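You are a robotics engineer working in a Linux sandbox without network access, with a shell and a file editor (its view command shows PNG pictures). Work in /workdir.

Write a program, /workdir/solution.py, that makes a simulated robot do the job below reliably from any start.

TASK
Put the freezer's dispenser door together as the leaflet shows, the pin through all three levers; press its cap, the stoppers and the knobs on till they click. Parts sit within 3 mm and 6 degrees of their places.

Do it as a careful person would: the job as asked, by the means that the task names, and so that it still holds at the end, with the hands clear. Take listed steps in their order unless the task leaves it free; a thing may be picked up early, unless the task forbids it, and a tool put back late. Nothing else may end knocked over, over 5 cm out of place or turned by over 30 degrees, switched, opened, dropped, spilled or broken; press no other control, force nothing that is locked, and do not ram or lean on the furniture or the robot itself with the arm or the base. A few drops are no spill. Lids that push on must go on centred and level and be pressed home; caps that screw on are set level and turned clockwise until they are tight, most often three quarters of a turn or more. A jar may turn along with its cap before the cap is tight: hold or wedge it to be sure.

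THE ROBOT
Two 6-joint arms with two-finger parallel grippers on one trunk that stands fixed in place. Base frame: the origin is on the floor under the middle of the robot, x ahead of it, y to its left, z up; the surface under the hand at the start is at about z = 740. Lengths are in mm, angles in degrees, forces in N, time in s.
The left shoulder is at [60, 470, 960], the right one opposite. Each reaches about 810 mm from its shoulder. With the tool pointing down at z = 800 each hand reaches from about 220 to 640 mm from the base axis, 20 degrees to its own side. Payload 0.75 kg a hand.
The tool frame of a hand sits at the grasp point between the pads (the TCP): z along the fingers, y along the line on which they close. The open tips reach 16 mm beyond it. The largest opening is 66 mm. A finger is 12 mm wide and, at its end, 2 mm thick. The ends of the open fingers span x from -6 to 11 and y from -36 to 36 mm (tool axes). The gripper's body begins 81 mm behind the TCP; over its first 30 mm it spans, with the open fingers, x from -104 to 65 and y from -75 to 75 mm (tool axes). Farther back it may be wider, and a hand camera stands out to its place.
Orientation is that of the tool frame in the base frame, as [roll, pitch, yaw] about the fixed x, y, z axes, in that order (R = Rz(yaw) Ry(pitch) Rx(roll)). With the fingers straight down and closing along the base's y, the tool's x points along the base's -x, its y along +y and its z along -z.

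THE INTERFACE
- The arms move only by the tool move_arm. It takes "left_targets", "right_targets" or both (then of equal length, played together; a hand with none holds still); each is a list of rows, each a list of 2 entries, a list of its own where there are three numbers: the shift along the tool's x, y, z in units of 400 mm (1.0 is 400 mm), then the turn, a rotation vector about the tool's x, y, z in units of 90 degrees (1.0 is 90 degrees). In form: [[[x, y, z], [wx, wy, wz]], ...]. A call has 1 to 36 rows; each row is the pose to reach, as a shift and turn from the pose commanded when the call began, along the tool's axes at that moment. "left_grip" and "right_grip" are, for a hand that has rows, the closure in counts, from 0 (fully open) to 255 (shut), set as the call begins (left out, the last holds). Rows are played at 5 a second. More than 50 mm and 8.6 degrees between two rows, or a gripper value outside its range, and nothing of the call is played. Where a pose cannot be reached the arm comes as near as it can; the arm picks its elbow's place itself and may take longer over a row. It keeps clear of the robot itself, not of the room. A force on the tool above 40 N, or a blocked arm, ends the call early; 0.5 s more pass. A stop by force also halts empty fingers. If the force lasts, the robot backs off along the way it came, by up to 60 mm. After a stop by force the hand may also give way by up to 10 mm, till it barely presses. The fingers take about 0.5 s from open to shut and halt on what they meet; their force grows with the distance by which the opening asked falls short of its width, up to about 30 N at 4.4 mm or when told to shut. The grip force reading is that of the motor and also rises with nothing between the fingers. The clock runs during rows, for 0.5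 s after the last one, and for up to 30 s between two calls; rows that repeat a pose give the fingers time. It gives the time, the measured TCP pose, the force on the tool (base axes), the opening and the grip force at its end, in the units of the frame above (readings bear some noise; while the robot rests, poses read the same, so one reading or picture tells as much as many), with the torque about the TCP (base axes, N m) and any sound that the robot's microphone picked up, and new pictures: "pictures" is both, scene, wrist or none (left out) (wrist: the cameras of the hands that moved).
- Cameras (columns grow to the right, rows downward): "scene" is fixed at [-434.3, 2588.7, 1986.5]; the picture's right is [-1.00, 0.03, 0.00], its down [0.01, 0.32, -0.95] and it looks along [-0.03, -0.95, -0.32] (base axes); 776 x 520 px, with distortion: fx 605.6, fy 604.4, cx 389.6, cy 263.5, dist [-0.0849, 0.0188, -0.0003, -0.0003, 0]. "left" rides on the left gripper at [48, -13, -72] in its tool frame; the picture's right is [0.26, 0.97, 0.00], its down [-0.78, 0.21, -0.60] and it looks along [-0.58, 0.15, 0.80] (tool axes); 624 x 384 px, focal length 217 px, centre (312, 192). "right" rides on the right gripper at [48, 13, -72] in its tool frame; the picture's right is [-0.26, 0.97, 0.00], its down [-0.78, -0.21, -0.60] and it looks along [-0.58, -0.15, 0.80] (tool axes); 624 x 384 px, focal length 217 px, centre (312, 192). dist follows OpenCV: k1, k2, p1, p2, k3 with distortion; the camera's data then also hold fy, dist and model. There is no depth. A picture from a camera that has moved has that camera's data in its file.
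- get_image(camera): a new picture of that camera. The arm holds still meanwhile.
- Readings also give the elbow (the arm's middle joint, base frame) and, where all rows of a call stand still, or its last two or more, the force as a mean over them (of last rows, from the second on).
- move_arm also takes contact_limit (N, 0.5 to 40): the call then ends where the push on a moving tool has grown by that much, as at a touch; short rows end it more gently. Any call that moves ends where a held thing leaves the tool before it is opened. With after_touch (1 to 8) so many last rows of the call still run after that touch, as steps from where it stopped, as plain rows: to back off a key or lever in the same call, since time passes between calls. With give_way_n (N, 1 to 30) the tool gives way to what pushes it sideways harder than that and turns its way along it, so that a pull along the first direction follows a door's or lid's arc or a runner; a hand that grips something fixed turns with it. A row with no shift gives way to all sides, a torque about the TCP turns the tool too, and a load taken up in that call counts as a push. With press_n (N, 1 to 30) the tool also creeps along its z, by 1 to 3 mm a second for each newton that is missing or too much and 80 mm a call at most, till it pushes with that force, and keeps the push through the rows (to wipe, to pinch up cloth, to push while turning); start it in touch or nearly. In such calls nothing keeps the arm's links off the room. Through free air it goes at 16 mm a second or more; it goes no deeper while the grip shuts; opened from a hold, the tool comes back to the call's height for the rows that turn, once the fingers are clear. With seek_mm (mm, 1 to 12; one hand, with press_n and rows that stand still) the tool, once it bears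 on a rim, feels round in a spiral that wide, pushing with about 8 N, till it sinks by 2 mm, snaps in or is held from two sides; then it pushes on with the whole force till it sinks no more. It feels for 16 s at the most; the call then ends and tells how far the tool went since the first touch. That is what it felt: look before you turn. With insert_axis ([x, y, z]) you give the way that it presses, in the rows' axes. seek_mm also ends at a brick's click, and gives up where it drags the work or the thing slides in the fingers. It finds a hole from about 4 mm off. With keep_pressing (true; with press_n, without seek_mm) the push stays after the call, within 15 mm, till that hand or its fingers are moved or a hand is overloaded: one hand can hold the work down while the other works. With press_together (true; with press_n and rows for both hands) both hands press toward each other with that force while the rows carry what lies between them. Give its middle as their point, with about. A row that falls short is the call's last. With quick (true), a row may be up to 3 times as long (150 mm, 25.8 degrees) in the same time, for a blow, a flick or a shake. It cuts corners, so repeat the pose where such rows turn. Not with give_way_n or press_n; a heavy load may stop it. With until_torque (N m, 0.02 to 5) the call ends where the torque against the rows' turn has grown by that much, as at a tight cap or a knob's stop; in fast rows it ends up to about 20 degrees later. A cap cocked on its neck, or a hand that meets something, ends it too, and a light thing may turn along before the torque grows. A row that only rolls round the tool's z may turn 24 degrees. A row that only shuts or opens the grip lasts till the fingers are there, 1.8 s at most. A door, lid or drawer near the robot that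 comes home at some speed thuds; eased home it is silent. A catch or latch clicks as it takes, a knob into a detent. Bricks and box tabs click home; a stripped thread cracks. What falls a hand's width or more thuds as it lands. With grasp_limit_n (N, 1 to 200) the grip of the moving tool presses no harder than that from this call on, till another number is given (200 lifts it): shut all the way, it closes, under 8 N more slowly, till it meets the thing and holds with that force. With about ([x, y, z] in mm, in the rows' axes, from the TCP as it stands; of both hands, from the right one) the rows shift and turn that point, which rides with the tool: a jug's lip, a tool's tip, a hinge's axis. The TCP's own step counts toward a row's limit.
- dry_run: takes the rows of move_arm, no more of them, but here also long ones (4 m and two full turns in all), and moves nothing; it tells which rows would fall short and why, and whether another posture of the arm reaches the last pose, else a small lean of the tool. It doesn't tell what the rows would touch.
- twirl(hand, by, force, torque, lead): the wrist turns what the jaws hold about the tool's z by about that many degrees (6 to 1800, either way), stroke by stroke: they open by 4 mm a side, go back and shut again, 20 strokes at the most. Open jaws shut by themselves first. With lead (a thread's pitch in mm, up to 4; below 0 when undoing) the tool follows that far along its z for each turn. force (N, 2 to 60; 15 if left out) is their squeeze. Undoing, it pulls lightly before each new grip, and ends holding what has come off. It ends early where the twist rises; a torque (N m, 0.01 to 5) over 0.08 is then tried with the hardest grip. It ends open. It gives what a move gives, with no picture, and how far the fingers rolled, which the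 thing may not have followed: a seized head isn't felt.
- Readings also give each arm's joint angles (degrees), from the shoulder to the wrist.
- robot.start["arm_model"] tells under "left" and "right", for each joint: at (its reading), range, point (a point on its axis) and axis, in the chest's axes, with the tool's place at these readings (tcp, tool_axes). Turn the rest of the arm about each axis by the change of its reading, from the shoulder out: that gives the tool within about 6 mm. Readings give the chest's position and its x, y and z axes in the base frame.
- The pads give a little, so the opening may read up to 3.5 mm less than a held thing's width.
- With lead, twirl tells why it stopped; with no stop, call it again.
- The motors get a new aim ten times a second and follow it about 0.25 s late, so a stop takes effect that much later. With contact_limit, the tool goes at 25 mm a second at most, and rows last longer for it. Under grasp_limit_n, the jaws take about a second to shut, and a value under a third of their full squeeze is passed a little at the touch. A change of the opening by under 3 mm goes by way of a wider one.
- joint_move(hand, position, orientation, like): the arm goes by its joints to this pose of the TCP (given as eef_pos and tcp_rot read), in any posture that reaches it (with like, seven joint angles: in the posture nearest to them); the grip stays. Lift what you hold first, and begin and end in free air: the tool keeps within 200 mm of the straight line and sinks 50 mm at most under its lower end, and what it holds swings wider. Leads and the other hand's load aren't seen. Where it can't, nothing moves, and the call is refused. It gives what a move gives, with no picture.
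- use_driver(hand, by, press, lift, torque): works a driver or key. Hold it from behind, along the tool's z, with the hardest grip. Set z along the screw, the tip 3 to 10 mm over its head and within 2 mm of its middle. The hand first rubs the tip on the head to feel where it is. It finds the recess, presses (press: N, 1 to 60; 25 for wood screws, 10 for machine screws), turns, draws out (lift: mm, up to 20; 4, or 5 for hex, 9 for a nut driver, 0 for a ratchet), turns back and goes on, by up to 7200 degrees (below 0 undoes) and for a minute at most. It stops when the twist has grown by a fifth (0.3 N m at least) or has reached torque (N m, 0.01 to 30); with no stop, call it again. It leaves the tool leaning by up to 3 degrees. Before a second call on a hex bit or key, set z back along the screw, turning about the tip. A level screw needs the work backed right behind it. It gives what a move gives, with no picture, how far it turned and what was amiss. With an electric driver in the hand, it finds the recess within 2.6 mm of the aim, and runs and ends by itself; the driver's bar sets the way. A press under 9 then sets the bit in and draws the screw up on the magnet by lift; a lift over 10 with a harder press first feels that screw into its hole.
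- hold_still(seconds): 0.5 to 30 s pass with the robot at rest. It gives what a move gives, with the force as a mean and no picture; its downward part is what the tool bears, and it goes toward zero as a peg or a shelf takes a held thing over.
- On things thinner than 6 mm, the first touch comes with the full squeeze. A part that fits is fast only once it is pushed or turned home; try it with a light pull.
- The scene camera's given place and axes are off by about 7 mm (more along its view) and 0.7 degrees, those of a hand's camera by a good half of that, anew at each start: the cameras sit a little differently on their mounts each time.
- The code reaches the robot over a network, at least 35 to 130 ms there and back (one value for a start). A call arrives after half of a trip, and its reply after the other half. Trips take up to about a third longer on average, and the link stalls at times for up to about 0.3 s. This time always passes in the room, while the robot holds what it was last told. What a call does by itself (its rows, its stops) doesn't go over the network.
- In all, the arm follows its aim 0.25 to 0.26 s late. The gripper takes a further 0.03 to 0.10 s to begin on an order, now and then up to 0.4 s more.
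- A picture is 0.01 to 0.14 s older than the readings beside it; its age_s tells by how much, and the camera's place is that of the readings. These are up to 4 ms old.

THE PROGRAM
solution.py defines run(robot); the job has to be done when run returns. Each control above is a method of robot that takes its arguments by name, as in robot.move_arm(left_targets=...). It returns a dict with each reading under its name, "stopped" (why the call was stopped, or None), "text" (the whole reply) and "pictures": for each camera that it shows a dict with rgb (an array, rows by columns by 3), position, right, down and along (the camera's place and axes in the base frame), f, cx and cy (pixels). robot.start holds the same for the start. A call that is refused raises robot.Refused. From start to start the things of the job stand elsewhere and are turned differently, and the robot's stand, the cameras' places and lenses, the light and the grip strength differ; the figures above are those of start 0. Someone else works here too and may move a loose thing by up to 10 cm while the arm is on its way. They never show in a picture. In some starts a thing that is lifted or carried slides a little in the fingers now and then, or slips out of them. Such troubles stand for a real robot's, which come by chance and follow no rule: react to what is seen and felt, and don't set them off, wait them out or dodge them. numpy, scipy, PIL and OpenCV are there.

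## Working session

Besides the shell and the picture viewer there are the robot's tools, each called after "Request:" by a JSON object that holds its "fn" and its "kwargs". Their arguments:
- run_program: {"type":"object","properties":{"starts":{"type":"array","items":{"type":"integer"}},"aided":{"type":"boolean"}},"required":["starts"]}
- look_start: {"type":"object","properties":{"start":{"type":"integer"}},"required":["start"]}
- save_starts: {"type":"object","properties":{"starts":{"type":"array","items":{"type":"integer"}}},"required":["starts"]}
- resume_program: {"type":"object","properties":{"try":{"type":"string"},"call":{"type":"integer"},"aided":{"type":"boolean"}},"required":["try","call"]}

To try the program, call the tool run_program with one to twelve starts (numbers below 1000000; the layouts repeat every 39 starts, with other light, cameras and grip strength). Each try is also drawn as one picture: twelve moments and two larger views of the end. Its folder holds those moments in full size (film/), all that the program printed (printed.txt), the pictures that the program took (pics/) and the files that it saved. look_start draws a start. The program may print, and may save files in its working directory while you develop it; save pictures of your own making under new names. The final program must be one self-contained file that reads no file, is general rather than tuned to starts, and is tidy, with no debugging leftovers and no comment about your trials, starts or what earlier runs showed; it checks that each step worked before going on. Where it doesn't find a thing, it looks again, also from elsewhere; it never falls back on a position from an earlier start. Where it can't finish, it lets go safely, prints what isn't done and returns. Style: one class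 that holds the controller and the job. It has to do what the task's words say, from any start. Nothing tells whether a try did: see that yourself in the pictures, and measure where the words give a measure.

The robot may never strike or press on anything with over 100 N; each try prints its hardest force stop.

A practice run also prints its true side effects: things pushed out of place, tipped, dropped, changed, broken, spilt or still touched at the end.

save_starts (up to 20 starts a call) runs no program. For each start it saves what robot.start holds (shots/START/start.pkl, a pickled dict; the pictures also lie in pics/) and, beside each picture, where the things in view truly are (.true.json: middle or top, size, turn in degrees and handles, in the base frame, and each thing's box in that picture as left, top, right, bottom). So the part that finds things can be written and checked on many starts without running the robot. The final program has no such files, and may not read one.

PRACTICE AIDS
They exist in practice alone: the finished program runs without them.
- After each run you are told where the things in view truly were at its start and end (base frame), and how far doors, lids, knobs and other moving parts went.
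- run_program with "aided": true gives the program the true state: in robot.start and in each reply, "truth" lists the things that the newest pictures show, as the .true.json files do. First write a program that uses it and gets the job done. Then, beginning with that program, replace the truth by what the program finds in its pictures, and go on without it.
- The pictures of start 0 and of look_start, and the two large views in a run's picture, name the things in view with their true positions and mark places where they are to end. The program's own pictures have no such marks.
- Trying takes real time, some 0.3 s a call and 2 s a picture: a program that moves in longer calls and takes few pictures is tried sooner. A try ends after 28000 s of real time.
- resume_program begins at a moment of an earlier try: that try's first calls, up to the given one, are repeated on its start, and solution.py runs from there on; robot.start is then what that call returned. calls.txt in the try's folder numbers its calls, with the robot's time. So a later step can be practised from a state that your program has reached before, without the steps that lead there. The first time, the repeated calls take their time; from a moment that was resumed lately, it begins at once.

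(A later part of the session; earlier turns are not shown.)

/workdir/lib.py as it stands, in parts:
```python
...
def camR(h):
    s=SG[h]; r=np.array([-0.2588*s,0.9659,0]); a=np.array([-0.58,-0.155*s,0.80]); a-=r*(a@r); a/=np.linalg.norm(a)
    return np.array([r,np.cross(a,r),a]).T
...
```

View /workdir/m.png

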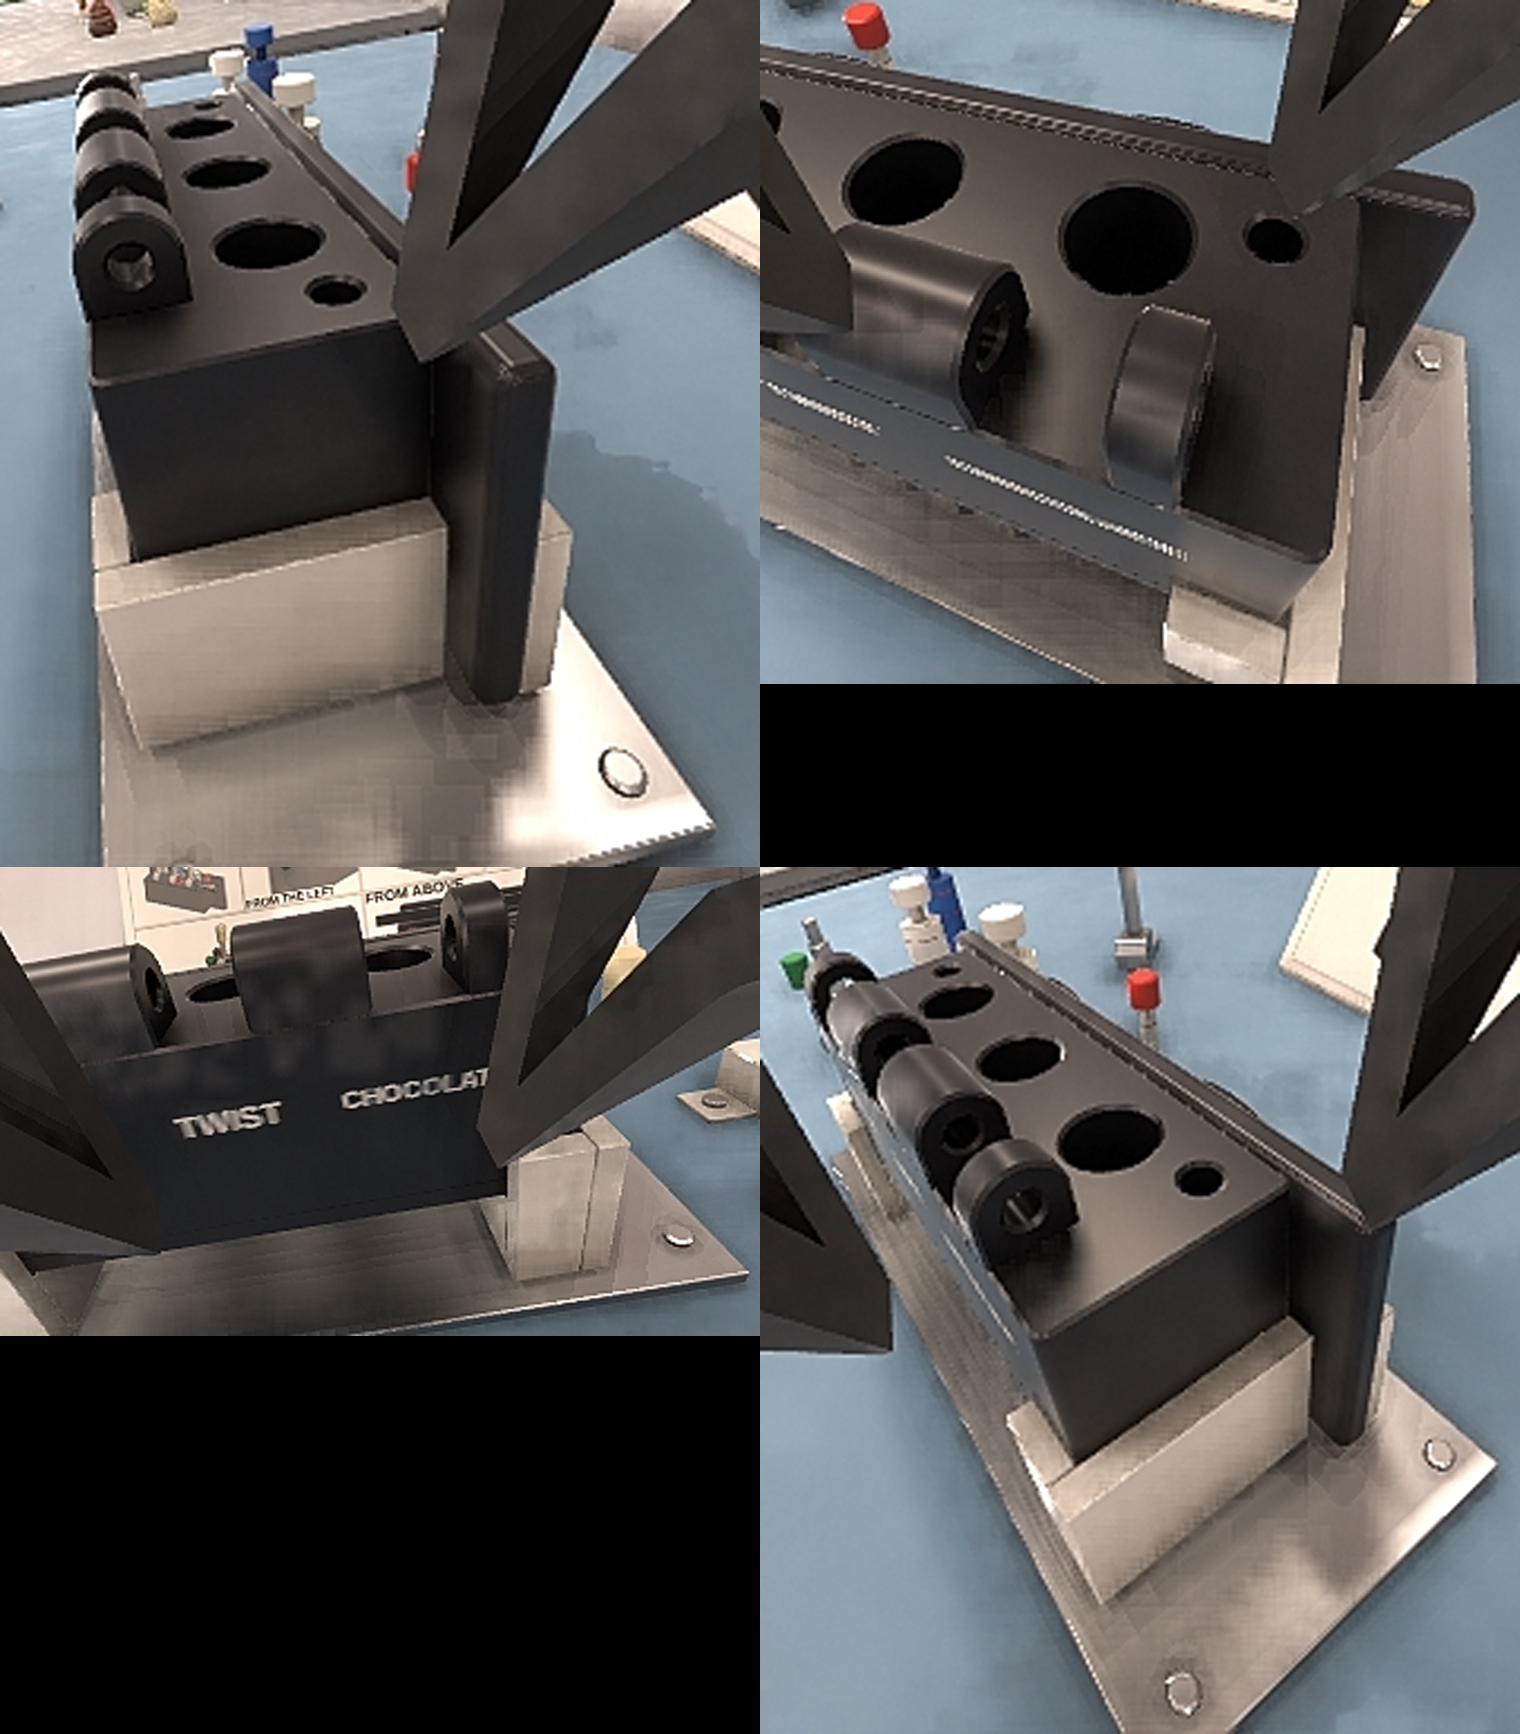

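```bash
cd /workdir && cat > vis.py <<'E'
import numpy as np, cv2
from scipy.spatial.transform import Rotation as Rot
from lib import *
EYE=np.eye(3)
def unit(v):
    v=np.asarray(v,float); return v/(np.linalg.norm(v,axis=-1,keepdims=True)+1e-12)
def pose(p=(0,0,0),R=EYE):
    T=np.eye(4); T[:3,:3]=R; T[:3,3]=p; return T
def inv(T): return pose(-T[:3,:3].T@T[:3,3],T[:3,:3].T)
def app(T,P): return np.asarray(P,float)@T[:3,:3].T+T[:3,3]
def turn(w): return Rot.from_rotvec(w,degrees=True).as_matrix()
def angle(R): return Rot.from_matrix(R).as_rotvec(degrees=True)
def step(d): return pose(d[:3],turn(d[3:]))
def delta(T): return np.r_[T[:3,3],angle(T[:3,:3])]

class Shape:
    """Edges as samples (point, tangent, outward normal, cos of half arc, radius, crease, polarity, weight), solids for hiding."""
    def __init__(s):
        s.rows=[]; s.boxes=[]; s.cyls=[]
    def add(s,P,T,N,arc,rad,crease,pol,w):
        n=len(P); b=lambda v,k: np.broadcast_to(np.asarray(v,float).reshape(-1,k),(n,k))
        s.rows.append(np.hstack([P,b(T,3),b(N,3),b(arc,1),b(rad,1),b(crease,1),b(pol,1),b(w,1)]))
    def line(s,a,b,N,rad=0,crease=False,pol=0,w=1,n=None,arc=.7):
        a,b=np.array(a,float),np.array(b,float); n=n or max(2,int(np.linalg.norm(b-a)/3))
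        s.add(a+np.outer((np.arange(n)+.5)/n,b-a),unit(b-a),unit(N),arc,rad,crease,pol,w)
    def ring(s,c,ax,r,up,rad=0,crease=False,pol=0,w=1,n=32,span=(0,360),out=1):
        a=np.radians(span[0]+(span[1]-span[0])*(np.arange(n)+.5)/n)
        e=np.outer(np.cos(a),EYE[(ax+1)%3])+np.outer(np.sin(a),EYE[(ax+2)%3])
        s.add(np.array(c,float)+e*(r-rad*out)-EYE[ax]*up*rad,np.cross(EYE[ax],e),unit(e*out+EYE[ax]*up),.7,rad,crease,pol,w)
    def side(s,c,ax,r0,r1,h0,h1,pol=0,w=1,n=None):
        n=n or max(2,int(abs(h1-h0)/1.5)); t=(np.arange(n)+.5)/n
        P=np.array(c,float)+np.outer(h0+t*(h1-h0),EYE[ax])
        for sg in (1,-1): s.add(P,EYE[ax]*sg,EYE[ax]*(r0-r1)/(h1-h0),-2,r0+t*(r1-r0),0,pol,w)
    def box(s,lo,hi,rad=0,crease=False,pol=0,w=1,edges=True,skip=(),n=None):
        lo,hi=np.minimum(lo,hi).astype(float),np.maximum(lo,hi).astype(float); s.boxes.append((lo,hi,rad))
        if not edges: return
        for k in range(3):
            i,j=(k+1)%3,(k+2)%3
            for u in (-1,1):
                for v in (-1,1):
                    if (i,u) in skip or (j,v) in skip: continue
                    a=lo+rad; a[i]=hi[i]-rad if u>0 else a[i]; a[j]=hi[j]-rad if v>0 else a[j]; b=a.copy(); b[k]=hi[k]-rad
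                    s.line(a,b,EYE[i]*u+EYE[j]*v,rad,crease,pol,w,n=n and n[k])
    def cyl(s,c,ax,r,h0,h1): s.cyls.append((np.array(c,float),ax,r,min(h0,h1),max(h0,h1)))
    def done(s):
        s.E=np.vstack(s.rows) if s.rows else np.zeros((0,14)); return s
    def outline(s,eye):
        E=s.E; P,T,N,arc,rad,crease=E[:,:3],E[:,3:6],E[:,6:9],E[:,9],E[:,10],E[:,11]>0
        v=eye-P; vp=v-T*(v*T).sum(1)[:,None]; d=np.linalg.norm(vp,axis=1)+1e-9; vp=vp/d[:,None]
        m=np.cross(T,vp); tube=arc<-1
        m[~tube]*=np.sign((m*N).sum(1))[~tube,None]
        c=np.clip((rad-np.where(tube,(N*v).sum(1),0))/d,-1,1)
        n=m*np.sqrt(1-c*c)[:,None]+vp*c[:,None]
        sil=tube|((n*N).sum(1)>arc)
        front=crease&~sil&((vp*N).sum(1)>0)
        X=P+np.where(front[:,None],N,n)*rad[:,None]
        return X,T,np.where(front[:,None],N,n),sil|front,front
    def hides(s,eye,X,margin=.35):
        D=X-eye; D=np.where(np.abs(D)<1e-6,1e-6,D); hit=np.zeros(len(X),bool)
        for lo,hi,rad in s.boxes:
            m=margin+rad*.35; a,b=(lo+m-eye)/D,(hi-m-eye)/D
            t0,t1=np.minimum(a,b).max(1),np.maximum(a,b).min(1)
            hit|=(t0<t1)&(t0<1)&(t1>0)
        for c,k,r,h0,h1 in s.cyls:
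            o=eye-c; ij=[(k+1)%3,(k+2)%3]; A=(D[:,ij]**2).sum(1); B=D[:,ij]@o[ij]; q=B*B-A*(o[ij]@o[ij]-(r-margin)**2)
            w=np.sqrt(np.maximum(q,0)); a,b=(h0+margin-o[k])/D[:,k],(h1-margin-o[k])/D[:,k]
            t0,t1=np.maximum((-B-w)/A,np.minimum(a,b)),np.minimum((-B+w)/A,np.maximum(a,b))
            hit|=(q>0)&(t0<t1)&(t0<1)&(t1>0)
        return hit

class View:
    def __init__(s,pic,mask=None):
        s.rgb=pic['rgb']; s.f=pic['f']; s.c=np.array([pic['cx'],pic['cy']])-.5
        s.given=pose(pic['position'],Rot.from_matrix(np.array([pic['right'],pic['down'],pic['along']]).T).as_matrix())
        s.T=s.given.copy(); s.mask=mask
        s.img=cv2.GaussianBlur(s.rgb.astype(np.float32),(0,0),.7)
        s.gx=cv2.Sobel(s.img,-1,1,0,ksize=1)/2; s.gy=cv2.Sobel(s.img,-1,0,1,ksize=1)/2
    def px(s,Xc): return Xc[...,:2]/np.maximum(Xc[...,2:],1e-3)*s.f+s.c
    def rays(s,uv):
        uv=np.asarray(uv,float); return np.concatenate([(uv-s.c)/s.f,np.ones(uv.shape[:-1]+(1,))],-1)
    def free(s,uv,m=2):
        h,w=s.rgb.shape[:2]; ok=(uv[:,0]>m)&(uv[:,0]<w-1-m)&(uv[:,1]>m)&(uv[:,1]<h-1-m)
        if s.mask is not None: ok[ok]=~s.mask[uv[ok,1].round().astype(int),uv[ok,0].round().astype(int)]
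        return ok
    def visible(s,shape,T,others=()):
        """T: shape -> camera. Returns indices, points, pixels, image normals, polarities."""
        eye=inv(T)[:3,3]; X,Tn,N,ok,front=shape.outline(eye); Xc=app(T,X); uv=s.px(Xc)
        ok&=(Xc[:,2]>15)&s.free(uv); i=np.flatnonzero(ok); i=i[~shape.hides(eye,X[i])]
        for o,To in others:
            Ti=inv(To); i=i[~o.hides(Ti[:3,3],app(Ti,Xc[i]),-.3)]
        t=s.px(Xc[i]+Tn[i]@T[:3,:3].T*.1)-uv[i]; scale=np.linalg.norm(t,axis=1)*10; n=unit(t)[:,::-1]*[1,-1]
        n*=np.where(((s.px(Xc[i]+N[i]@T[:3,:3].T*.1)-uv[i])*n).sum(1)<0,-1,1)[:,None]
        return i,X[i],uv[i],n,np.where(front[i],0,shape.E[i,12]),shape.E[i,13]*np.minimum(1,scale)
    def peaks(s,uv,n,pol,reach,K=4):
        o=np.arange(-reach-.5,reach+.6,.5); M=(uv[:,None]+o[None,:,None]*n[:,None]).astype(np.float32)
        f=lambda a: cv2.remap(a,M[...,0],M[...,1],cv2.INTER_CUBIC,borderMode=cv2.BORDER_REPLICATE)
        gx,gy,lum=f(s.gx),f(s.gy),f(s.img).mean(2)
        gn=gx*n[:,0,None,None]+gy*n[:,1,None,None]; gt=np.linalg.norm(gy*n[:,0,None,None]-gx*n[:,1,None,None],axis=2)
        g=np.linalg.norm(gn,axis=2); a,b,c=g[:,:-2],g[:,1:-1],g[:,2:]
        st=np.maximum(b-1.5*gt[:,1:-1]-1,0)/(lum[:,1:-1]*.5+25)
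        st*=(b>=a)&(b>c)&(gn.sum(2)[:,1:-1]*pol[:,None]>=0); st=st/(st+.12)
        at=o[1:-1]+.25*(a-c)/np.minimum(a-2*b+c,-1e-6)
        k=np.argsort(-st,1)[:,:K]
        return np.take_along_axis(at,k,1).clip(-reach-1,reach+1),np.take_along_axis(st,k,1)
def match(off,at,st,sig):
    e=at-off[:,None]; w=st*np.exp(-e*e/(2*sig*sig)); W=w.sum(1)
    return (w*e).sum(1)/(W+1e-9),W/(W+.25)
def draw(view,items,sc=2,box=None):
    im=cv2.resize(view.rgb[:,:,::-1],None,fx=sc,fy=sc,interpolation=cv2.INTER_CUBIC)
    im=(255*(im/255.)**.75).astype(np.uint8)
    for k,(sh,T) in enumerate(items):
        i,X,uv,n,pol,w=view.visible(sh,T,[o for j,o in enumerate(items) if j!=k])
        for p in uv: cv2.circle(im,tuple(((p+.5)*sc*16-8).astype(int)),12,[(0,255,0),(0,0,255),(0,255,255),(255,0,255)][k%4],-1,cv2.LINE_AA,4)
    im=cv2.rotate(im,cv2.ROTATE_180)
    return im if box is None else im[box[1]*sc:box[3]*sc,box[0]*sc:box[2]*sc]
def tile(ims,cols,name='m.png'):
    H=max(i.shape[0] for i in ims); W=max(i.shape[1] for i in ims)
    ims=[np.pad(i,((0,H-i.shape[0]),(0,W-i.shape[1]),(0,0))) for i in ims]
    while len(ims)%cols: ims.append(ims[0]*0)
    cv2.imwrite(name,np.vstack([np.hstack(ims[i:i+cols]) for i in range(0,len(ims),cols)]))

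def bundle(build,P,free,views,Ts,sigs=(3,2,1.5,1,.7,.7),prior=None,psig=3.,quiet=False,eps=.05):
    """Fits shape parameters and one pose per view."""
    P=dict(P); Ts=[T.copy() for T in Ts]; P0=dict(P); T0=[T.copy() for T in Ts]; m=len(free); N=m+6*len(views)
    for sig in sigs:
        for it in range(3):
            sh=build(P); alt=[build({**P,k:P[k]+eps}) for k in free]
            H=np.zeros((N,N)); g=np.zeros(N); stat=[]
            for j,(v,T) in enumerate(zip(views,Ts)):
                i,X,uv,n,pol,w0=v.visible(sh,T)
                if len(i)<5: continue
                at,st=v.peaks(uv,n,pol,int(2.5*sig+1)); e,w=match(np.zeros(len(i)),at,st,sig); w=w*w0
                eye=inv(T)[:3,3]; J=np.zeros((len(i),N))
                for k,a in enumerate(alt): J[:,k]=np.clip(((v.px(app(T,a.outline(eye)[0][i]))-uv)*n).sum(1)/eps,-10,10)
                for k in range(6): J[:,m+6*j+k]=((v.px(app(T@step(np.eye(6)[k]*.01),X))-uv)*n).sum(1)/.01
                H+=J.T@(J*w[:,None]); g+=J.T@(w*e); stat.append((len(i),round(float(w.sum()/w0.sum()),2),round(float(np.sqrt((w*e*e).sum()/w.sum())),2)))
            pw=np.r_[np.full(m,1/psig**2),np.tile(prior if prior is not None else [.01]*6,len(views))]
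            x0=np.r_[[P0[k]-P[k] for k in free],np.concatenate([delta(inv(T)@t0) for T,t0 in zip(Ts,T0)])]
            d=np.linalg.solve(H+np.diag(pw),g+pw*x0)
            for k,x in zip(free,d): P[k]+=x
            Ts=[T@step(d[m+6*j:][:6]) for j,T in enumerate(Ts)]
    if not quiet: print(stat)
    return P,Ts
E
python3 - <<'E'
from vis import *
L=pickle.load(open('runs/005_start0/log.pkl','rb'))
# finger masks for start 0 (open): always-dark pixels
for h,logs in (('right',[r for r in L if 'right' in r.get('pictures',{})]),('left',[r for r in L+pickle.load(open('runs/006_start0/log.pkl','rb'))[:25] if 'left' in r.get('pictures',{})])):
    A=np.array([r['pictures'][h]['rgb'].mean(2) for r in logs]); m=np.percentile(A,70,axis=0)<105
    m=cv2.morphologyEx(m.astype(np.uint8),cv2.MORPH_CLOSE,np.ones((9,9)))
    m=cv2.dilate(m,np.ones((7,7))); cv2.imwrite(f'mask_{h}.png',m*255)
E
cat > doorfit.py <<'E'
from vis import *
P=dict(xF=-45,xB=20,yb=100,zb=785,zt=846,px1=32,py=122,pz0=748,pz1=852,bx=-2.6,by=55,br=14.5,sx=6.3,sy=84,sr=6.5,hx=-32,hz=857,er=13,e1=12,e2=43,e3=67,e4=76,hr=6,
 wx0=-53,wx1=19,wy0=100.5,wy1=108.5,wz=797,fy=76,fx=-45.5,qF=-65,qB=65,qy=150,qz=743,cF=-49,cB=51,cy=140,cr=4.5,kx0=33,kx1=41,ky=108,rb=1.5,rp=3)
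def build(p):
    g=type('o',(),p); s=Shape()
    s.box((g.xF,-g.yb,g.zb),(g.xB+1,g.yb,g.zt),g.rb,pol=1,skip=[(0,1),(2,1)],n=(20,60,20))
    s.line((g.xF+g.rb,-98,g.zt-g.rb),(g.xF+g.rb,-78,g.zt-g.rb),(-1,0,1),g.rb,pol=1,n=6)
    s.line((g.xF+g.rb,98,g.zt-g.rb),(g.xF+g.rb,78,g.zt-g.rb),(-1,0,1),g.rb,pol=1,n=6)
    s.box((g.xB,-g.py,g.pz0),(g.px1,g.py,g.pz1),g.rp,pol=1,n=(3,80,34))
    s.box((g.qF,-g.qy,740),(g.qB,g.qy,g.qz),0,skip=[(2,-1)],n=(40,90,1))
    for y in (-1,0,1): s.ring((g.bx,y*g.by,g.zt),2,g.br,1,crease=True,out=-1,n=48)
    for k in (-1,1):
        s.line((g.xF+2,k*(g.yb-g.rb),g.zt-g.rb),(g.xB,k*(g.yb-g.rb),g.zt-g.rb),(0,k,1),g.rb,pol=1,n=20)
        s.ring((g.sx,k*g.sy,g.zt),2,g.sr,1,crease=True,out=-1,n=24)
        for a,b in ((g.e1,g.e2),(g.e3,g.e4)):
            s.cyl((g.hx,0,g.hz),1,g.er-.5,k*a,k*b); s.box((g.hx-g.er,k*a,840),(g.hx+g.er,k*b,g.hz),1,edges=False)
            s.side((g.hx,0,g.hz),1,g.er,g.er,k*(a+1),k*(b-1),n=8)
            for y,u in ((a,-k),(b,k)):
                s.ring((g.hx,k*y,g.hz),1,g.er,u,1,crease=True,span=(-90,90),n=16)
                s.ring((g.hx,k*y,g.hz),1,g.hr,u,crease=True,out=-1,n=20)
                for q in (-1,1): s.line((g.hx+q*(g.er-1),k*y-u,g.zt+1),(g.hx+q*(g.er-1),k*y-u,g.hz),(q,u,0),1,crease=True,n=4)
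        s.box((g.wx0,k*g.wy0,g.qz),(g.wx1,k*g.wy1,g.wz),0,crease=True,skip=[(2,-1)],n=(24,3,17))
        s.box((g.wx0,k*g.fy,g.qz),(g.fx,k*g.wy0,g.wz),0,crease=True,skip=[(2,-1),(1,k)],n=(3,8,17))
        s.box((g.kx0,k*80,g.qz),(g.kx1,k*g.ky,g.wz),0,skip=[(2,-1),(1,-k)],n=(3,8,17))
        for x in (g.cF,g.cB): s.ring((x,k*g.cy,g.qz+1),2,g.cr,1,crease=True,n=16)
    s.E=None
    return s.done()
if __name__=='__main__':
    L=pickle.load(open('runs/005_start0/log.pkl','rb')); B=pickle.load(open('ba0.pkl','rb'))
    views=[];Ts=[]
    for i,d in B.items():
        h=L[i]['hand']; v=View(L[i]['pictures'][h],cv2.imread(f'mask_{h}.png',0)>0); views.append(v)
        Ts.append(inv(pose(v.given[:3,3]+d[:3],turn(d[3:])@v.given[:3,:3]))@pose((469,0,0)))
    def b2(p):
        s=build(p); s.E[:,:3]-=[0,0,800]
        s.boxes=[(a-[0,0,800],b-[0,0,800],r) for a,b,r in s.boxes]; s.cyls=[(c-[0,0,800],k,r,a,b) for c,k,r,a,b in s.cyls]; return s
    Ts=[T@pose((0,0,800)) for T in Ts]
    tile([draw(views[j],[(b2(P),Ts[j])],2,(130,90,510,384)) for j in (1,2,4,5)],2)
E
python3 doorfit.py
```

```text
(no output)
```

View /workdir/m.png

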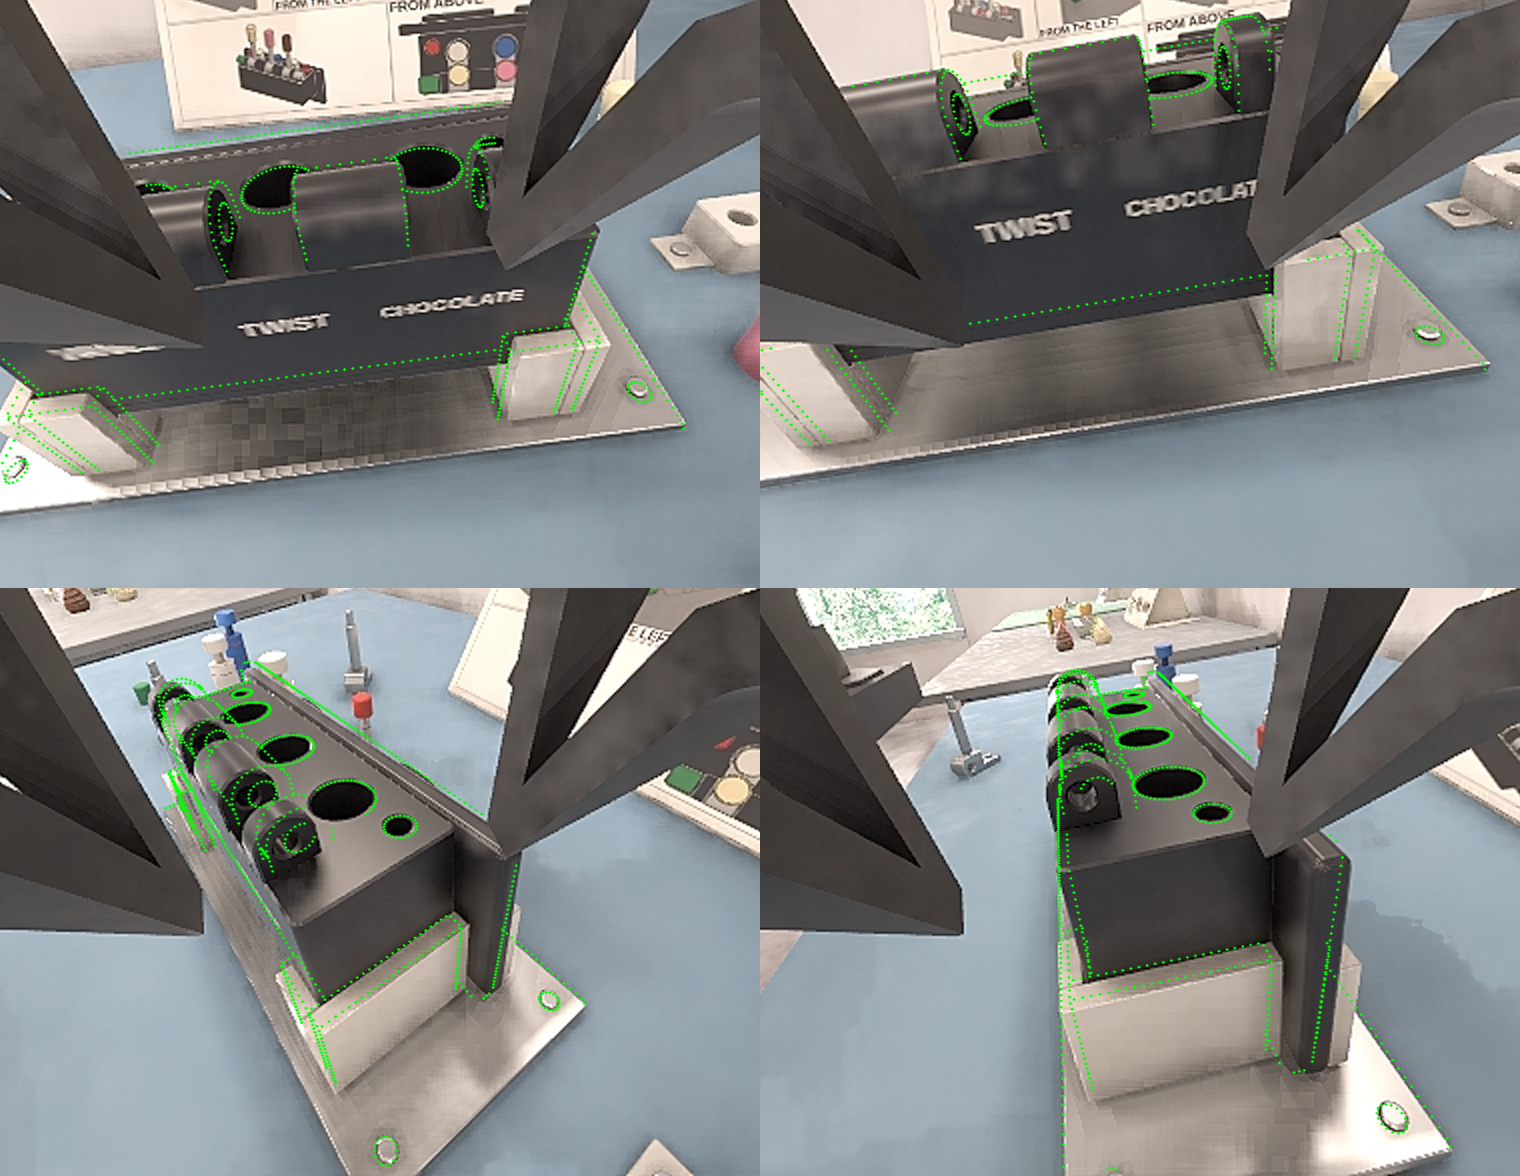

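```bash
cd /workdir && python3 - <<'E'
import re
s=open('doorfit.py').read()
s=s.replace("s.box((g.qF,-g.qy,740),(g.qB,g.qy,g.qz),0,skip=[(2,-1)],n=(40,90,1))","s.box((g.qF,-g.qy,740),(g.qB,g.qy,g.qz),0,n=(40,90,1))")
s=s[:s.index("if __name__")]+'''
def b2(p):
    s=build(p); s.E[:,:3]-=[0,0,800]
    s.boxes=[(a-[0,0,800],b-[0,0,800],r) for a,b,r in s.boxes]; s.cyls=[(c-[0,0,800],k,r,a,b) for c,k,r,a,b in s.cyls]; return s
if __name__=='__main__':
    L=pickle.load(open('runs/005_start0/log.pkl','rb')); B=pickle.load(open('ba0.pkl','rb'))
    P.update(hx=-35,er=12,xF=-47,zb=778,wz=794,wx0=-56,fx=-47.5,fy=78,pz1=849,px1=33,kx0=33.5,kx1=42,ky=115,wy1=110,qF=-66,qB=64)
    for a,b in ((13,14),(15,14),(19,17),(20,16),(23,21),(29,30),(32,30)): B[a]=B[b]
    views=[];Ts=[]
    for i,d in B.items():
        h=L[i]['hand']; v=View(L[i]['pictures'][h],cv2.imread(f'mask_{h}.png',0)>0); views.append(v)
        Ts.append(inv(pose(v.given[:3,3]+d[:3],turn(d[3:])@v.given[:3,:3]))@pose((469,0,800)))
    _,Ts[8:]=bundle(b2,P,[],views[8:],Ts[8:],sigs=(8,6,4,3,2))
    free=[k for k in P if k not in ('py','rb','rp','bx','zt','kx0')]
    P,Ts=bundle(b2,P,free,views,Ts,sigs=(2.5,2,1.5,1,.7,.7))
    print({k:round(float(v),1) for k,v in P.items()})
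    pickle.dump((P,dict(zip(B,Ts))),open('doorfit.pkl','wb'))
    tile([draw(views[j],[(b2(P),Ts[j])],2,(130,90,510,384)) for j in (0,3,5,6)],2)
'''
open('doorfit.py','w').write(s)
E
time python3 doorfit.py
```

```text
[(639, 0.71, 1.06), (735, 0.7, 0.98), (571, 0.67, 1.19), (842, 0.68, 1.05), (977, 0.72, 0.88), (732, 0.66, 1.22), (988, 0.66, 1.1)]
[(728, 0.6, 0.43), (713, 0.65, 0.38), (577, 0.58, 0.48), (593, 0.59, 0.5), (1069, 0.64, 0.37), (779, 0.68, 0.38), (1089, 0.6, 0.48), (806, 0.61, 0.48), (635, 0.61, 0.46), (738, 0.62, 0.37), (603, 0.61, 0.42), (796, 0.63, 0.37), (990, 0.64, 0.4), (730, 0.61, 0.46), (997, 0.6, 0.48)]
{'xF': -48.0, 'xB': 22.6, 'yb': 100.2, 'zb': 775.8, 'zt': 846.0, 'px1': 33.8, 'py': 122.0, 'pz0': 748.2, 'pz1': 845.7, 'bx': -2.6, 'by': 55.2, 'br': 13.4, 'sx': 5.4, 'sy': 84.3, 'sr': 5.4, 'hx': -36.4, 'hz': 858.6, 'er': 11.8, 'e1': 11.5, 'e2': 43.8, 'e3': 66.9, 'e4': 78.5, 'hr': 5.6, 'wx0': -57.5, 'wx1': 20.0, 'wy0': 101.5, 'wy1': 110.4, 'wz': 798.3, 'fy': 78.7, 'fx': -49.5, 'qF': -66.8, 'qB': 58.1, 'qy': 150.0, 'qz': 745.5, 'cF': -50.6, 'cB': 46.9, 'cy': 139.1, 'cr': 3.7, 'kx0': 33.5, 'kx1': 37.1, 'ky': 116.0, 'rb': 1.5, 'rp': 3.0}
real	0m18.458s
user	0m31.244s
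sys	0m0.318s
```

View /workdir/m.png

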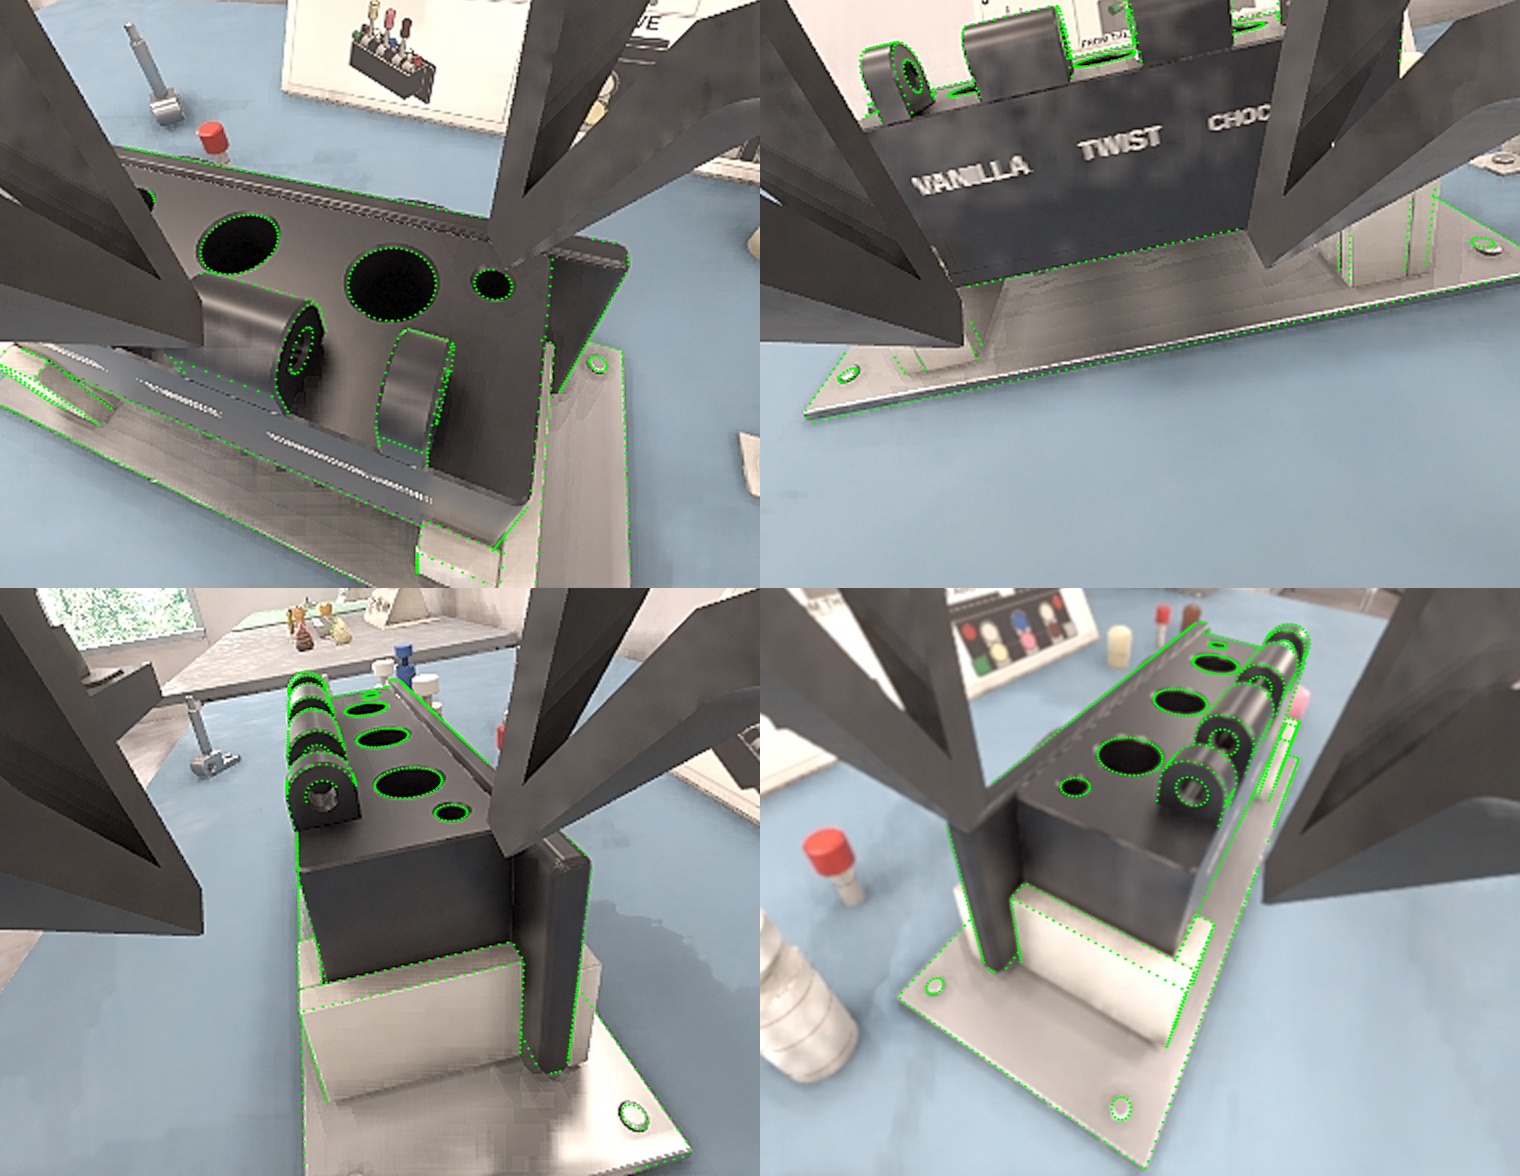

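```bash
cd /workdir
python3 - <<'E'
from vis import *
ims=[]
for i in (47,45,44,43):
    im=cv2.rotate(cv2.imread(f'v/b{i}.png'),cv2.ROTATE_180)[:290]
    im=(255*(im/255.)**.5).astype(np.uint8); im=cv2.resize(im,None,fx=1.25,fy=1.25,interpolation=cv2.INTER_CUBIC)
    for x in range(0,624,50):
        for y in range(0,290,50): cv2.circle(im,(int(x*1.25),int(y*1.25)),1,(0,0,255),-1)
        cv2.putText(im,str(x),(int(x*1.25),360),0,.35,(255,0,0),1)
    ims.append(im)
tile(ims,2)
E
```

```text
(no output)
```

View /workdir/m.png

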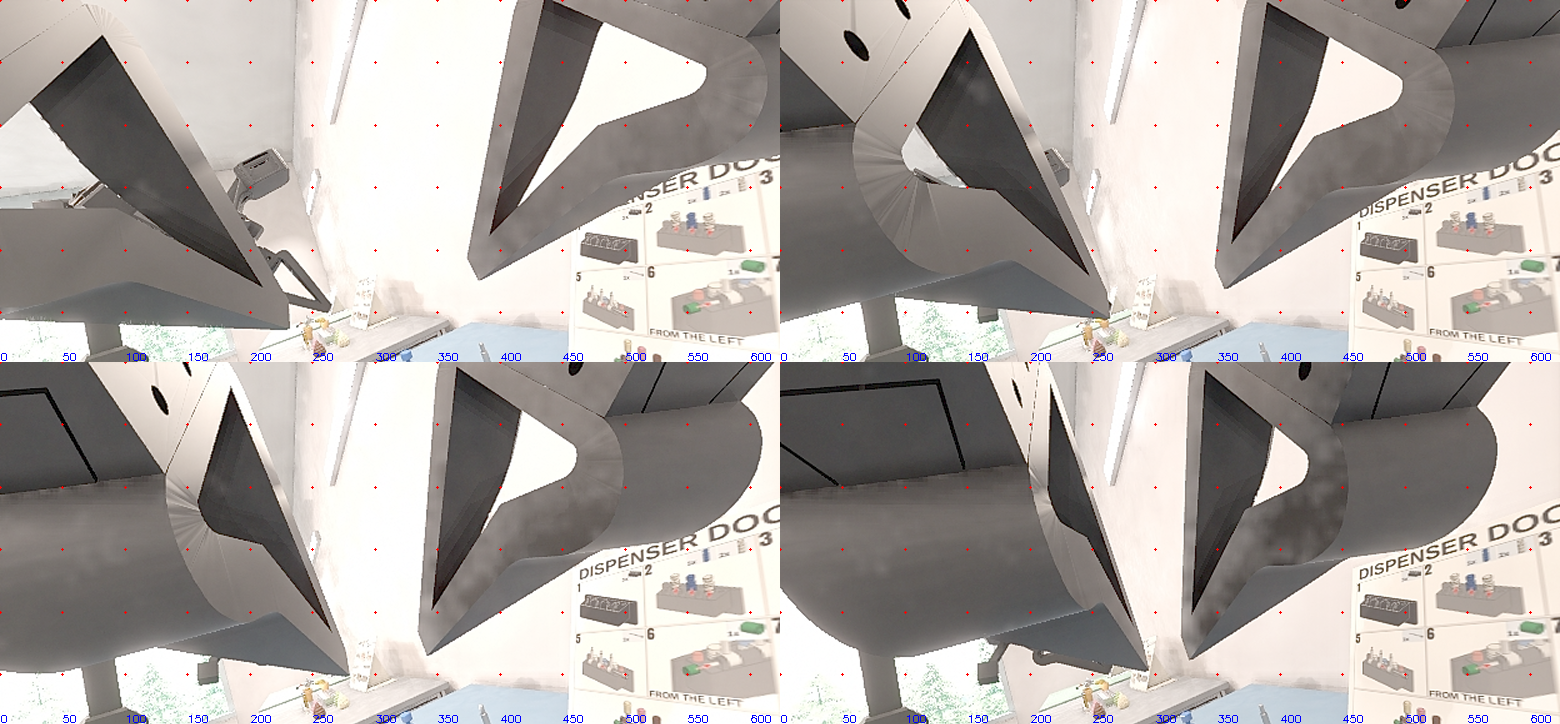

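```bash
cd /workdir && python3 - <<'E'
from vis import *
from scipy.optimize import least_squares
Rc=camR('right')@turn([.25,.05,-.1])
def ray(u,v): return Rc@np.array([(623-u-311.5)/217.2,(383-v-191.5)/217.2,1])
# finger side s: upright-right finger = tool -y
ob=[(66,-1,'A',373.6,207),(66,-1,'B',382.4,224),(66,1,'A',230.4,242.4),(66,1,'B',230.4,263),(40,-1,'A',348,212),(40,-1,'B',356,230.4),(40,1,'B',265,254),(26.9,-1,'A',335,213.6),(26.9,-1,'B',343,234.4),(26.9,1,'B',279,251),(14,-1,'A',321.6,217.6),(14,-1,'B',329,237.6),(14,1,'B',293.6,247)]
def res(x):
    o=[]
    for w,s,k,u,v in ob:
        P=np.array([x[0] if k=='A' else x[1],s*(w/2+x[5]),16])-x[2:5]; X=Rc.T@P
        o+=[X[0]/X[2]*217.2+311.5-(623-u),X[1]/X[2]*217.2+191.5-(383-v)]
    return o+[x[0]+x[1]-5]
r=least_squares(res,[-4,8,48,13,-72,0]); print(r.x,r.fun)
c=r.x[2:5]; y0=r.x[5]
def inner(w,s,pts):
    for u,v in pts:
        d=ray(u,v); print((u,v),c+d*(s*(w/2+y0)-c[1])/d[1])
inner(66,-1,[(412,5),(486,141),(560,120),(600,98),(613,64),(590,27),(530,0),(393,187),(432,0),(565,58),(480,101)])
print()
inner(66,1,[(85,5),(100,18),(107,227),(209,230),(82,29)])
def tri(obs):
    A=[];b=[]
    for w,s,u,v in obs:
        d=unit(ray(u,v)); M=np.eye(3)-np.outer(d,d); A.append(M); b.append(M@(c-[0,s*w/2,0]))
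    A=np.vstack(A);b=np.concatenate(b); x=np.linalg.lstsq(A,b,rcond=None)[0]; print(x,np.abs(A@x-b).max())
print('outer')
tri([(26.9,-1,750/1.25,(401-362)/1.25),(14,-1,(1478-780)/1.25,(405-362)/1.25)])
tri([(26.9,-1,762/1.25,(441-362)/1.25),(14,-1,(1497-780)/1.25,(448-362)/1.25)])
tri([(40,-1,(1380-780)/1.25,200/1.25),(26.9,-1,582/1.25,(563-362)/1.25),(14,-1,(1340-780)/1.25,(567-362)/1.25),(66,-1,640/1.25,190/1.25)])
tri([(26.9,1,158/1.25,(648-362)/1.25),(14,1,(977-780)/1.25,(640-362)/1.25),(40,1,(895-780)/1.25,296/1.25)])
E
```

```text
[ -2.53   7.53  44.58   9.83 -72.26   0.75] [-0.11  0.65 -0.64 -0.36  0.09  2.39 -0.94  0.68 -0.35 -0.3  -0.35 -0.64  1.75 -0.34 -0.19 -1.79  0.52 -0.11  0.19  0.56 -0.38 -0.89  0.47 -0.4  -0.19  0.31  0.  ]
(412, 5) [-18.4  -33.75 -56.01]
(486, 141) [ 20.04 -33.75 -42.69]
(560, 120) [ 26.91 -33.75 -52.37]
(600, 98) [ 28.32 -33.75 -56.69]
(613, 64) [ 26.37 -33.75 -60.08]
(590, 27) [ 21.09 -33.75 -62.41]
(530, 0) [ 11.18 -33.75 -63.06]
(393, 187) [  3.02 -33.75  -6.12]
(432, 0) [-11.33 -33.75 -58.45]
(565, 58) [ 21.26 -33.75 -58.79]
(480, 101) [ 13.72 -33.75 -47.87]

(85, 5) [ -8.77  33.75 -62.  ]
(100, 18) [-10.97  33.75 -59.73]
(107, 227) [ 23.63  33.75 -45.  ]
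(209, 230) [ 5.03 33.75 -8.15]
(82, 29) [ -3.32  33.75 -60.31]
outer
[ 23.43 -18.27 -62.89] 0.08603268237171591
[ 23.83 -25.44 -58.58] 0.0056674137189318685
[  7.19 -41.07 -18.57] 0.5040023945321579
[ 13.32  29.81 -29.44] 0.08306596091599161
```

```bash
cd /workdir && cat > fingerfit.py <<'E'
from vis import *
P=dict(xa=-2.5,xb=7.5,y0=.75,t=1.5,xc=-18.4,yc=.75,xd=20,ydi=.75,yd=12,xd1=20)
def fingers(p,w):
    g=type('o',(),p); s=Shape()
    for k in (-1,1):
        V=lambda x,y,z: np.array([x,k*(w/2+y),z],float)
        A0,B0,B1,A1=V(g.xa,g.y0,16),V(g.xb,g.y0,16),V(g.xb,g.y0+g.t,16),V(g.xa,g.y0+g.t,16)
        C0,D0,D1=V(g.xc,g.yc,-56),V(g.xd,g.ydi,-43),V(g.xd1,g.yd,-43)
        inner,far,near,outer,tip=np.array([0,-k,0.]),unit([-1,0,.22]),unit([1,0,.21]),unit([0,k,.18]),EYE[2]
        for a,b,n1,n2,n in ((A0,A0+(C0-A0)*.75,inner,far,40),(B0,B0+(D0-B0)*.75,inner,near,30),(B1,B1+(D1-B1)*.75,near,outer,30),(A0,B0,inner,tip,8),(B0,B1,near,tip,2)):
            N=unit(n1+n2); s.line(a,b,N,pol=1,n=n,arc=N@n1)
    return s.done()
def fmask(v,T,w,grow=3):
    m=np.zeros(v.rgb.shape[:2],np.uint8)
    a=np.radians(np.arange(0,360,30))
    blade=[(x,y,z) for x,z,t in ((-2.5,16,2.5),(7.5,16,2.5),(-18.5,-56,14),(20,-43,14),(-10,-64,14)) for y in (.5,t)]
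    bulge=[(17.5+11*np.cos(t),y,-53+11*np.sin(t)) for t in a for y in (.5,26)]
    car=[(x,y,z) for x in (-12,24) for y in (.5,20) for z in (-60,-75)]
    for k in (-1,1):
        for V in (blade,bulge,car):
            X=app(T,(np.array(V)+[0,w/2,0])*[1,k,1]); X[:,2]=np.maximum(X[:,2],2)
            cv2.fillConvexPoly(m,cv2.convexHull(v.px(X).round().astype(np.int32)),1)
    return cv2.dilate(m,np.ones((2*grow+1,2*grow+1),np.uint8))>0
def fit(P,free,groups,Ts,sigs,T0):
    P=dict(P); m=len(free); N=m+6*len(groups)
    for sig in sigs:
        for it in range(2):
            H=np.zeros((N,N)); g=np.zeros(N); stat=[]
            for j,(G,T) in enumerate(zip(groups,Ts)):
              for v,wd in G:
                sh=fingers(P,wd); alt=[fingers({**P,k:P[k]+.05},wd) for k in free]
                i,X,uv,n,pol,w0=v.visible(sh,T); at,st=v.peaks(uv,n,pol,int(2.5*sig+1)); e,w=match(np.zeros(len(i)),at,st,sig)
                eye=inv(T)[:3,3]; J=np.zeros((len(i),N))
                for k,a in enumerate(alt): J[:,k]=((v.px(app(T,a.outline(eye)[0][i]))-uv)*n).sum(1)/.05
                for k in range(6): J[:,m+6*j+k]=((v.px(app(T@step(np.eye(6)[k]*.01),X))-uv)*n).sum(1)/.01
                H+=J.T@(J*w[:,None]); g+=J.T@(w*e); stat.append((w.mean(),np.sqrt((w*e*e).sum()/w.sum())))
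            pw=np.r_[np.full(m,.1),np.tile([.1,.1,.1,20,20,20],len(groups))]
            x0=np.r_[np.zeros(m),np.concatenate([delta(inv(T)@t0) for T,t0 in zip(Ts,T0)])]
            d=np.linalg.solve(H+np.diag(pw),g+pw*x0)
            for k,x in zip(free,d): P[k]+=x
            Ts=[T@step(d[m+6*j:][:6]) for j,T in enumerate(Ts)]
    return P,Ts,np.array(stat)
if __name__=='__main__':
    L=pickle.load(open('runs/006_start0/log.pkl','rb'))
    groups=[[(View(L[i]['pictures']['right']),L[i]['right_grip_width']) for i in range(43,48)]]
    T0=[inv(pose(CAMP['right'],camR('right')@turn([.25,.05,-.1])))]; Ts=[inv(pose([44.6,9.8,-72.3],camR('right')@turn([.25,.05,-.1])))]
    P,Ts,st=fit(P,['y0','t','xc','yc','xd','ydi','yd','xd1'],groups,Ts,(6,4,3,2,1.5,1,.7),T0); print({k:round(float(v),2) for k,v in P.items()},st.T,delta(inv(Ts[0])@T0[0]))
    for s in range(14):
        S=pickle.load(open(f'shots/{s}/start.pkl','rb'))
        for h in ('left','right'):
            v=View(S['pictures'][h]); groups.append([(v,S[h+'_grip_width'])]); T0.append(inv(v.given)@pose(S[h+'_eef_pos'],rpy(S[h+'_tcp_rot'])))
    _,T1,st=fit(P,[],groups[1:],T0[1:],(14,10,7,5,3,2,1.5),T0[1:]); Ts+=T1
    P,Ts,st=fit(P,['xa','y0','t','xc','yc','xd','ydi','yd','xd1'],groups,Ts,(2,1.5,1,.7),T0); print({k:round(float(v),2) for k,v in P.items()},st.T)
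    D=np.array([np.r_[inv(T)[:3,3]-inv(t)[:3,3],angle(inv(T)[:3,:3]@t[:3,:3])] for T,t in zip(Ts,T0)]); print(D.mean(0),D.std(0),np.abs(D).max(0))
    ims=[]
    for j,k in ((0,0),(0,2),(0,4),(1,0),(4,0),(7,0)):
        v,w=groups[j][k]; im=draw(v,[(fingers(P,w),Ts[j])],1); m=cv2.rotate(fmask(v,Ts[j],w).astype(np.uint8),cv2.ROTATE_180)
        cv2.drawContours(im,cv2.findContours(m,cv2.RETR_LIST,1)[0],-1,(0,0,255),1); ims.append(im[:300])
    tile(ims,2)
E
time python3 fingerfit.py
```

```text
{'xa': -2.5, 'xb': 7.5, 'y0': -0.04, 't': 1.69, 'xc': -28.77, 'yc': 7.22, 'xd': 19.76, 'ydi': 3.25, 'yd': 28.46, 'xd1': 18.82} [[0.73 0.75 0.71 0.65 0.65]
 [0.17 0.2  0.13 0.17 0.15]] [-4.04 -3.53  1.31 -0.11 -0.    0.19]
{'xa': -2.33, 'xb': 7.5, 'y0': 0.01, 't': 1.81, 'xc': -28.16, 'yc': 7.11, 'xd': 19.76, 'ydi': 3.25, 'yd': 28.05, 'xd1': 19.26} [[0.73 0.74 0.72 0.65 0.65 0.51 0.57 0.65 0.64 0.61 0.66 0.66 0.61 0.69 0.62 0.61 0.68 0.58 0.7  0.43 0.66 0.52 0.63 0.64 0.69 0.65 0.55 0.47 0.65 0.68 0.67 0.77 0.61]
 [0.2  0.21 0.14 0.18 0.18 0.43 0.23 0.16 0.23 0.23 0.2  0.17 0.39 0.17 0.18 0.22 0.17 0.35 0.21 0.48 0.22 0.26 0.2  0.19 0.19 0.17 0.33 0.17 0.21 0.16 0.18 0.09 0.15]]
[-0.81 -0.54  0.91 -0.03 -0.   -0.01] [3.4  2.22 3.2  0.15 0.13 0.3 ] [6.47 3.55 8.65 0.36 0.34 0.71]
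real	0m4.936s
user	0m8.292s
sys	0m0.398s
```

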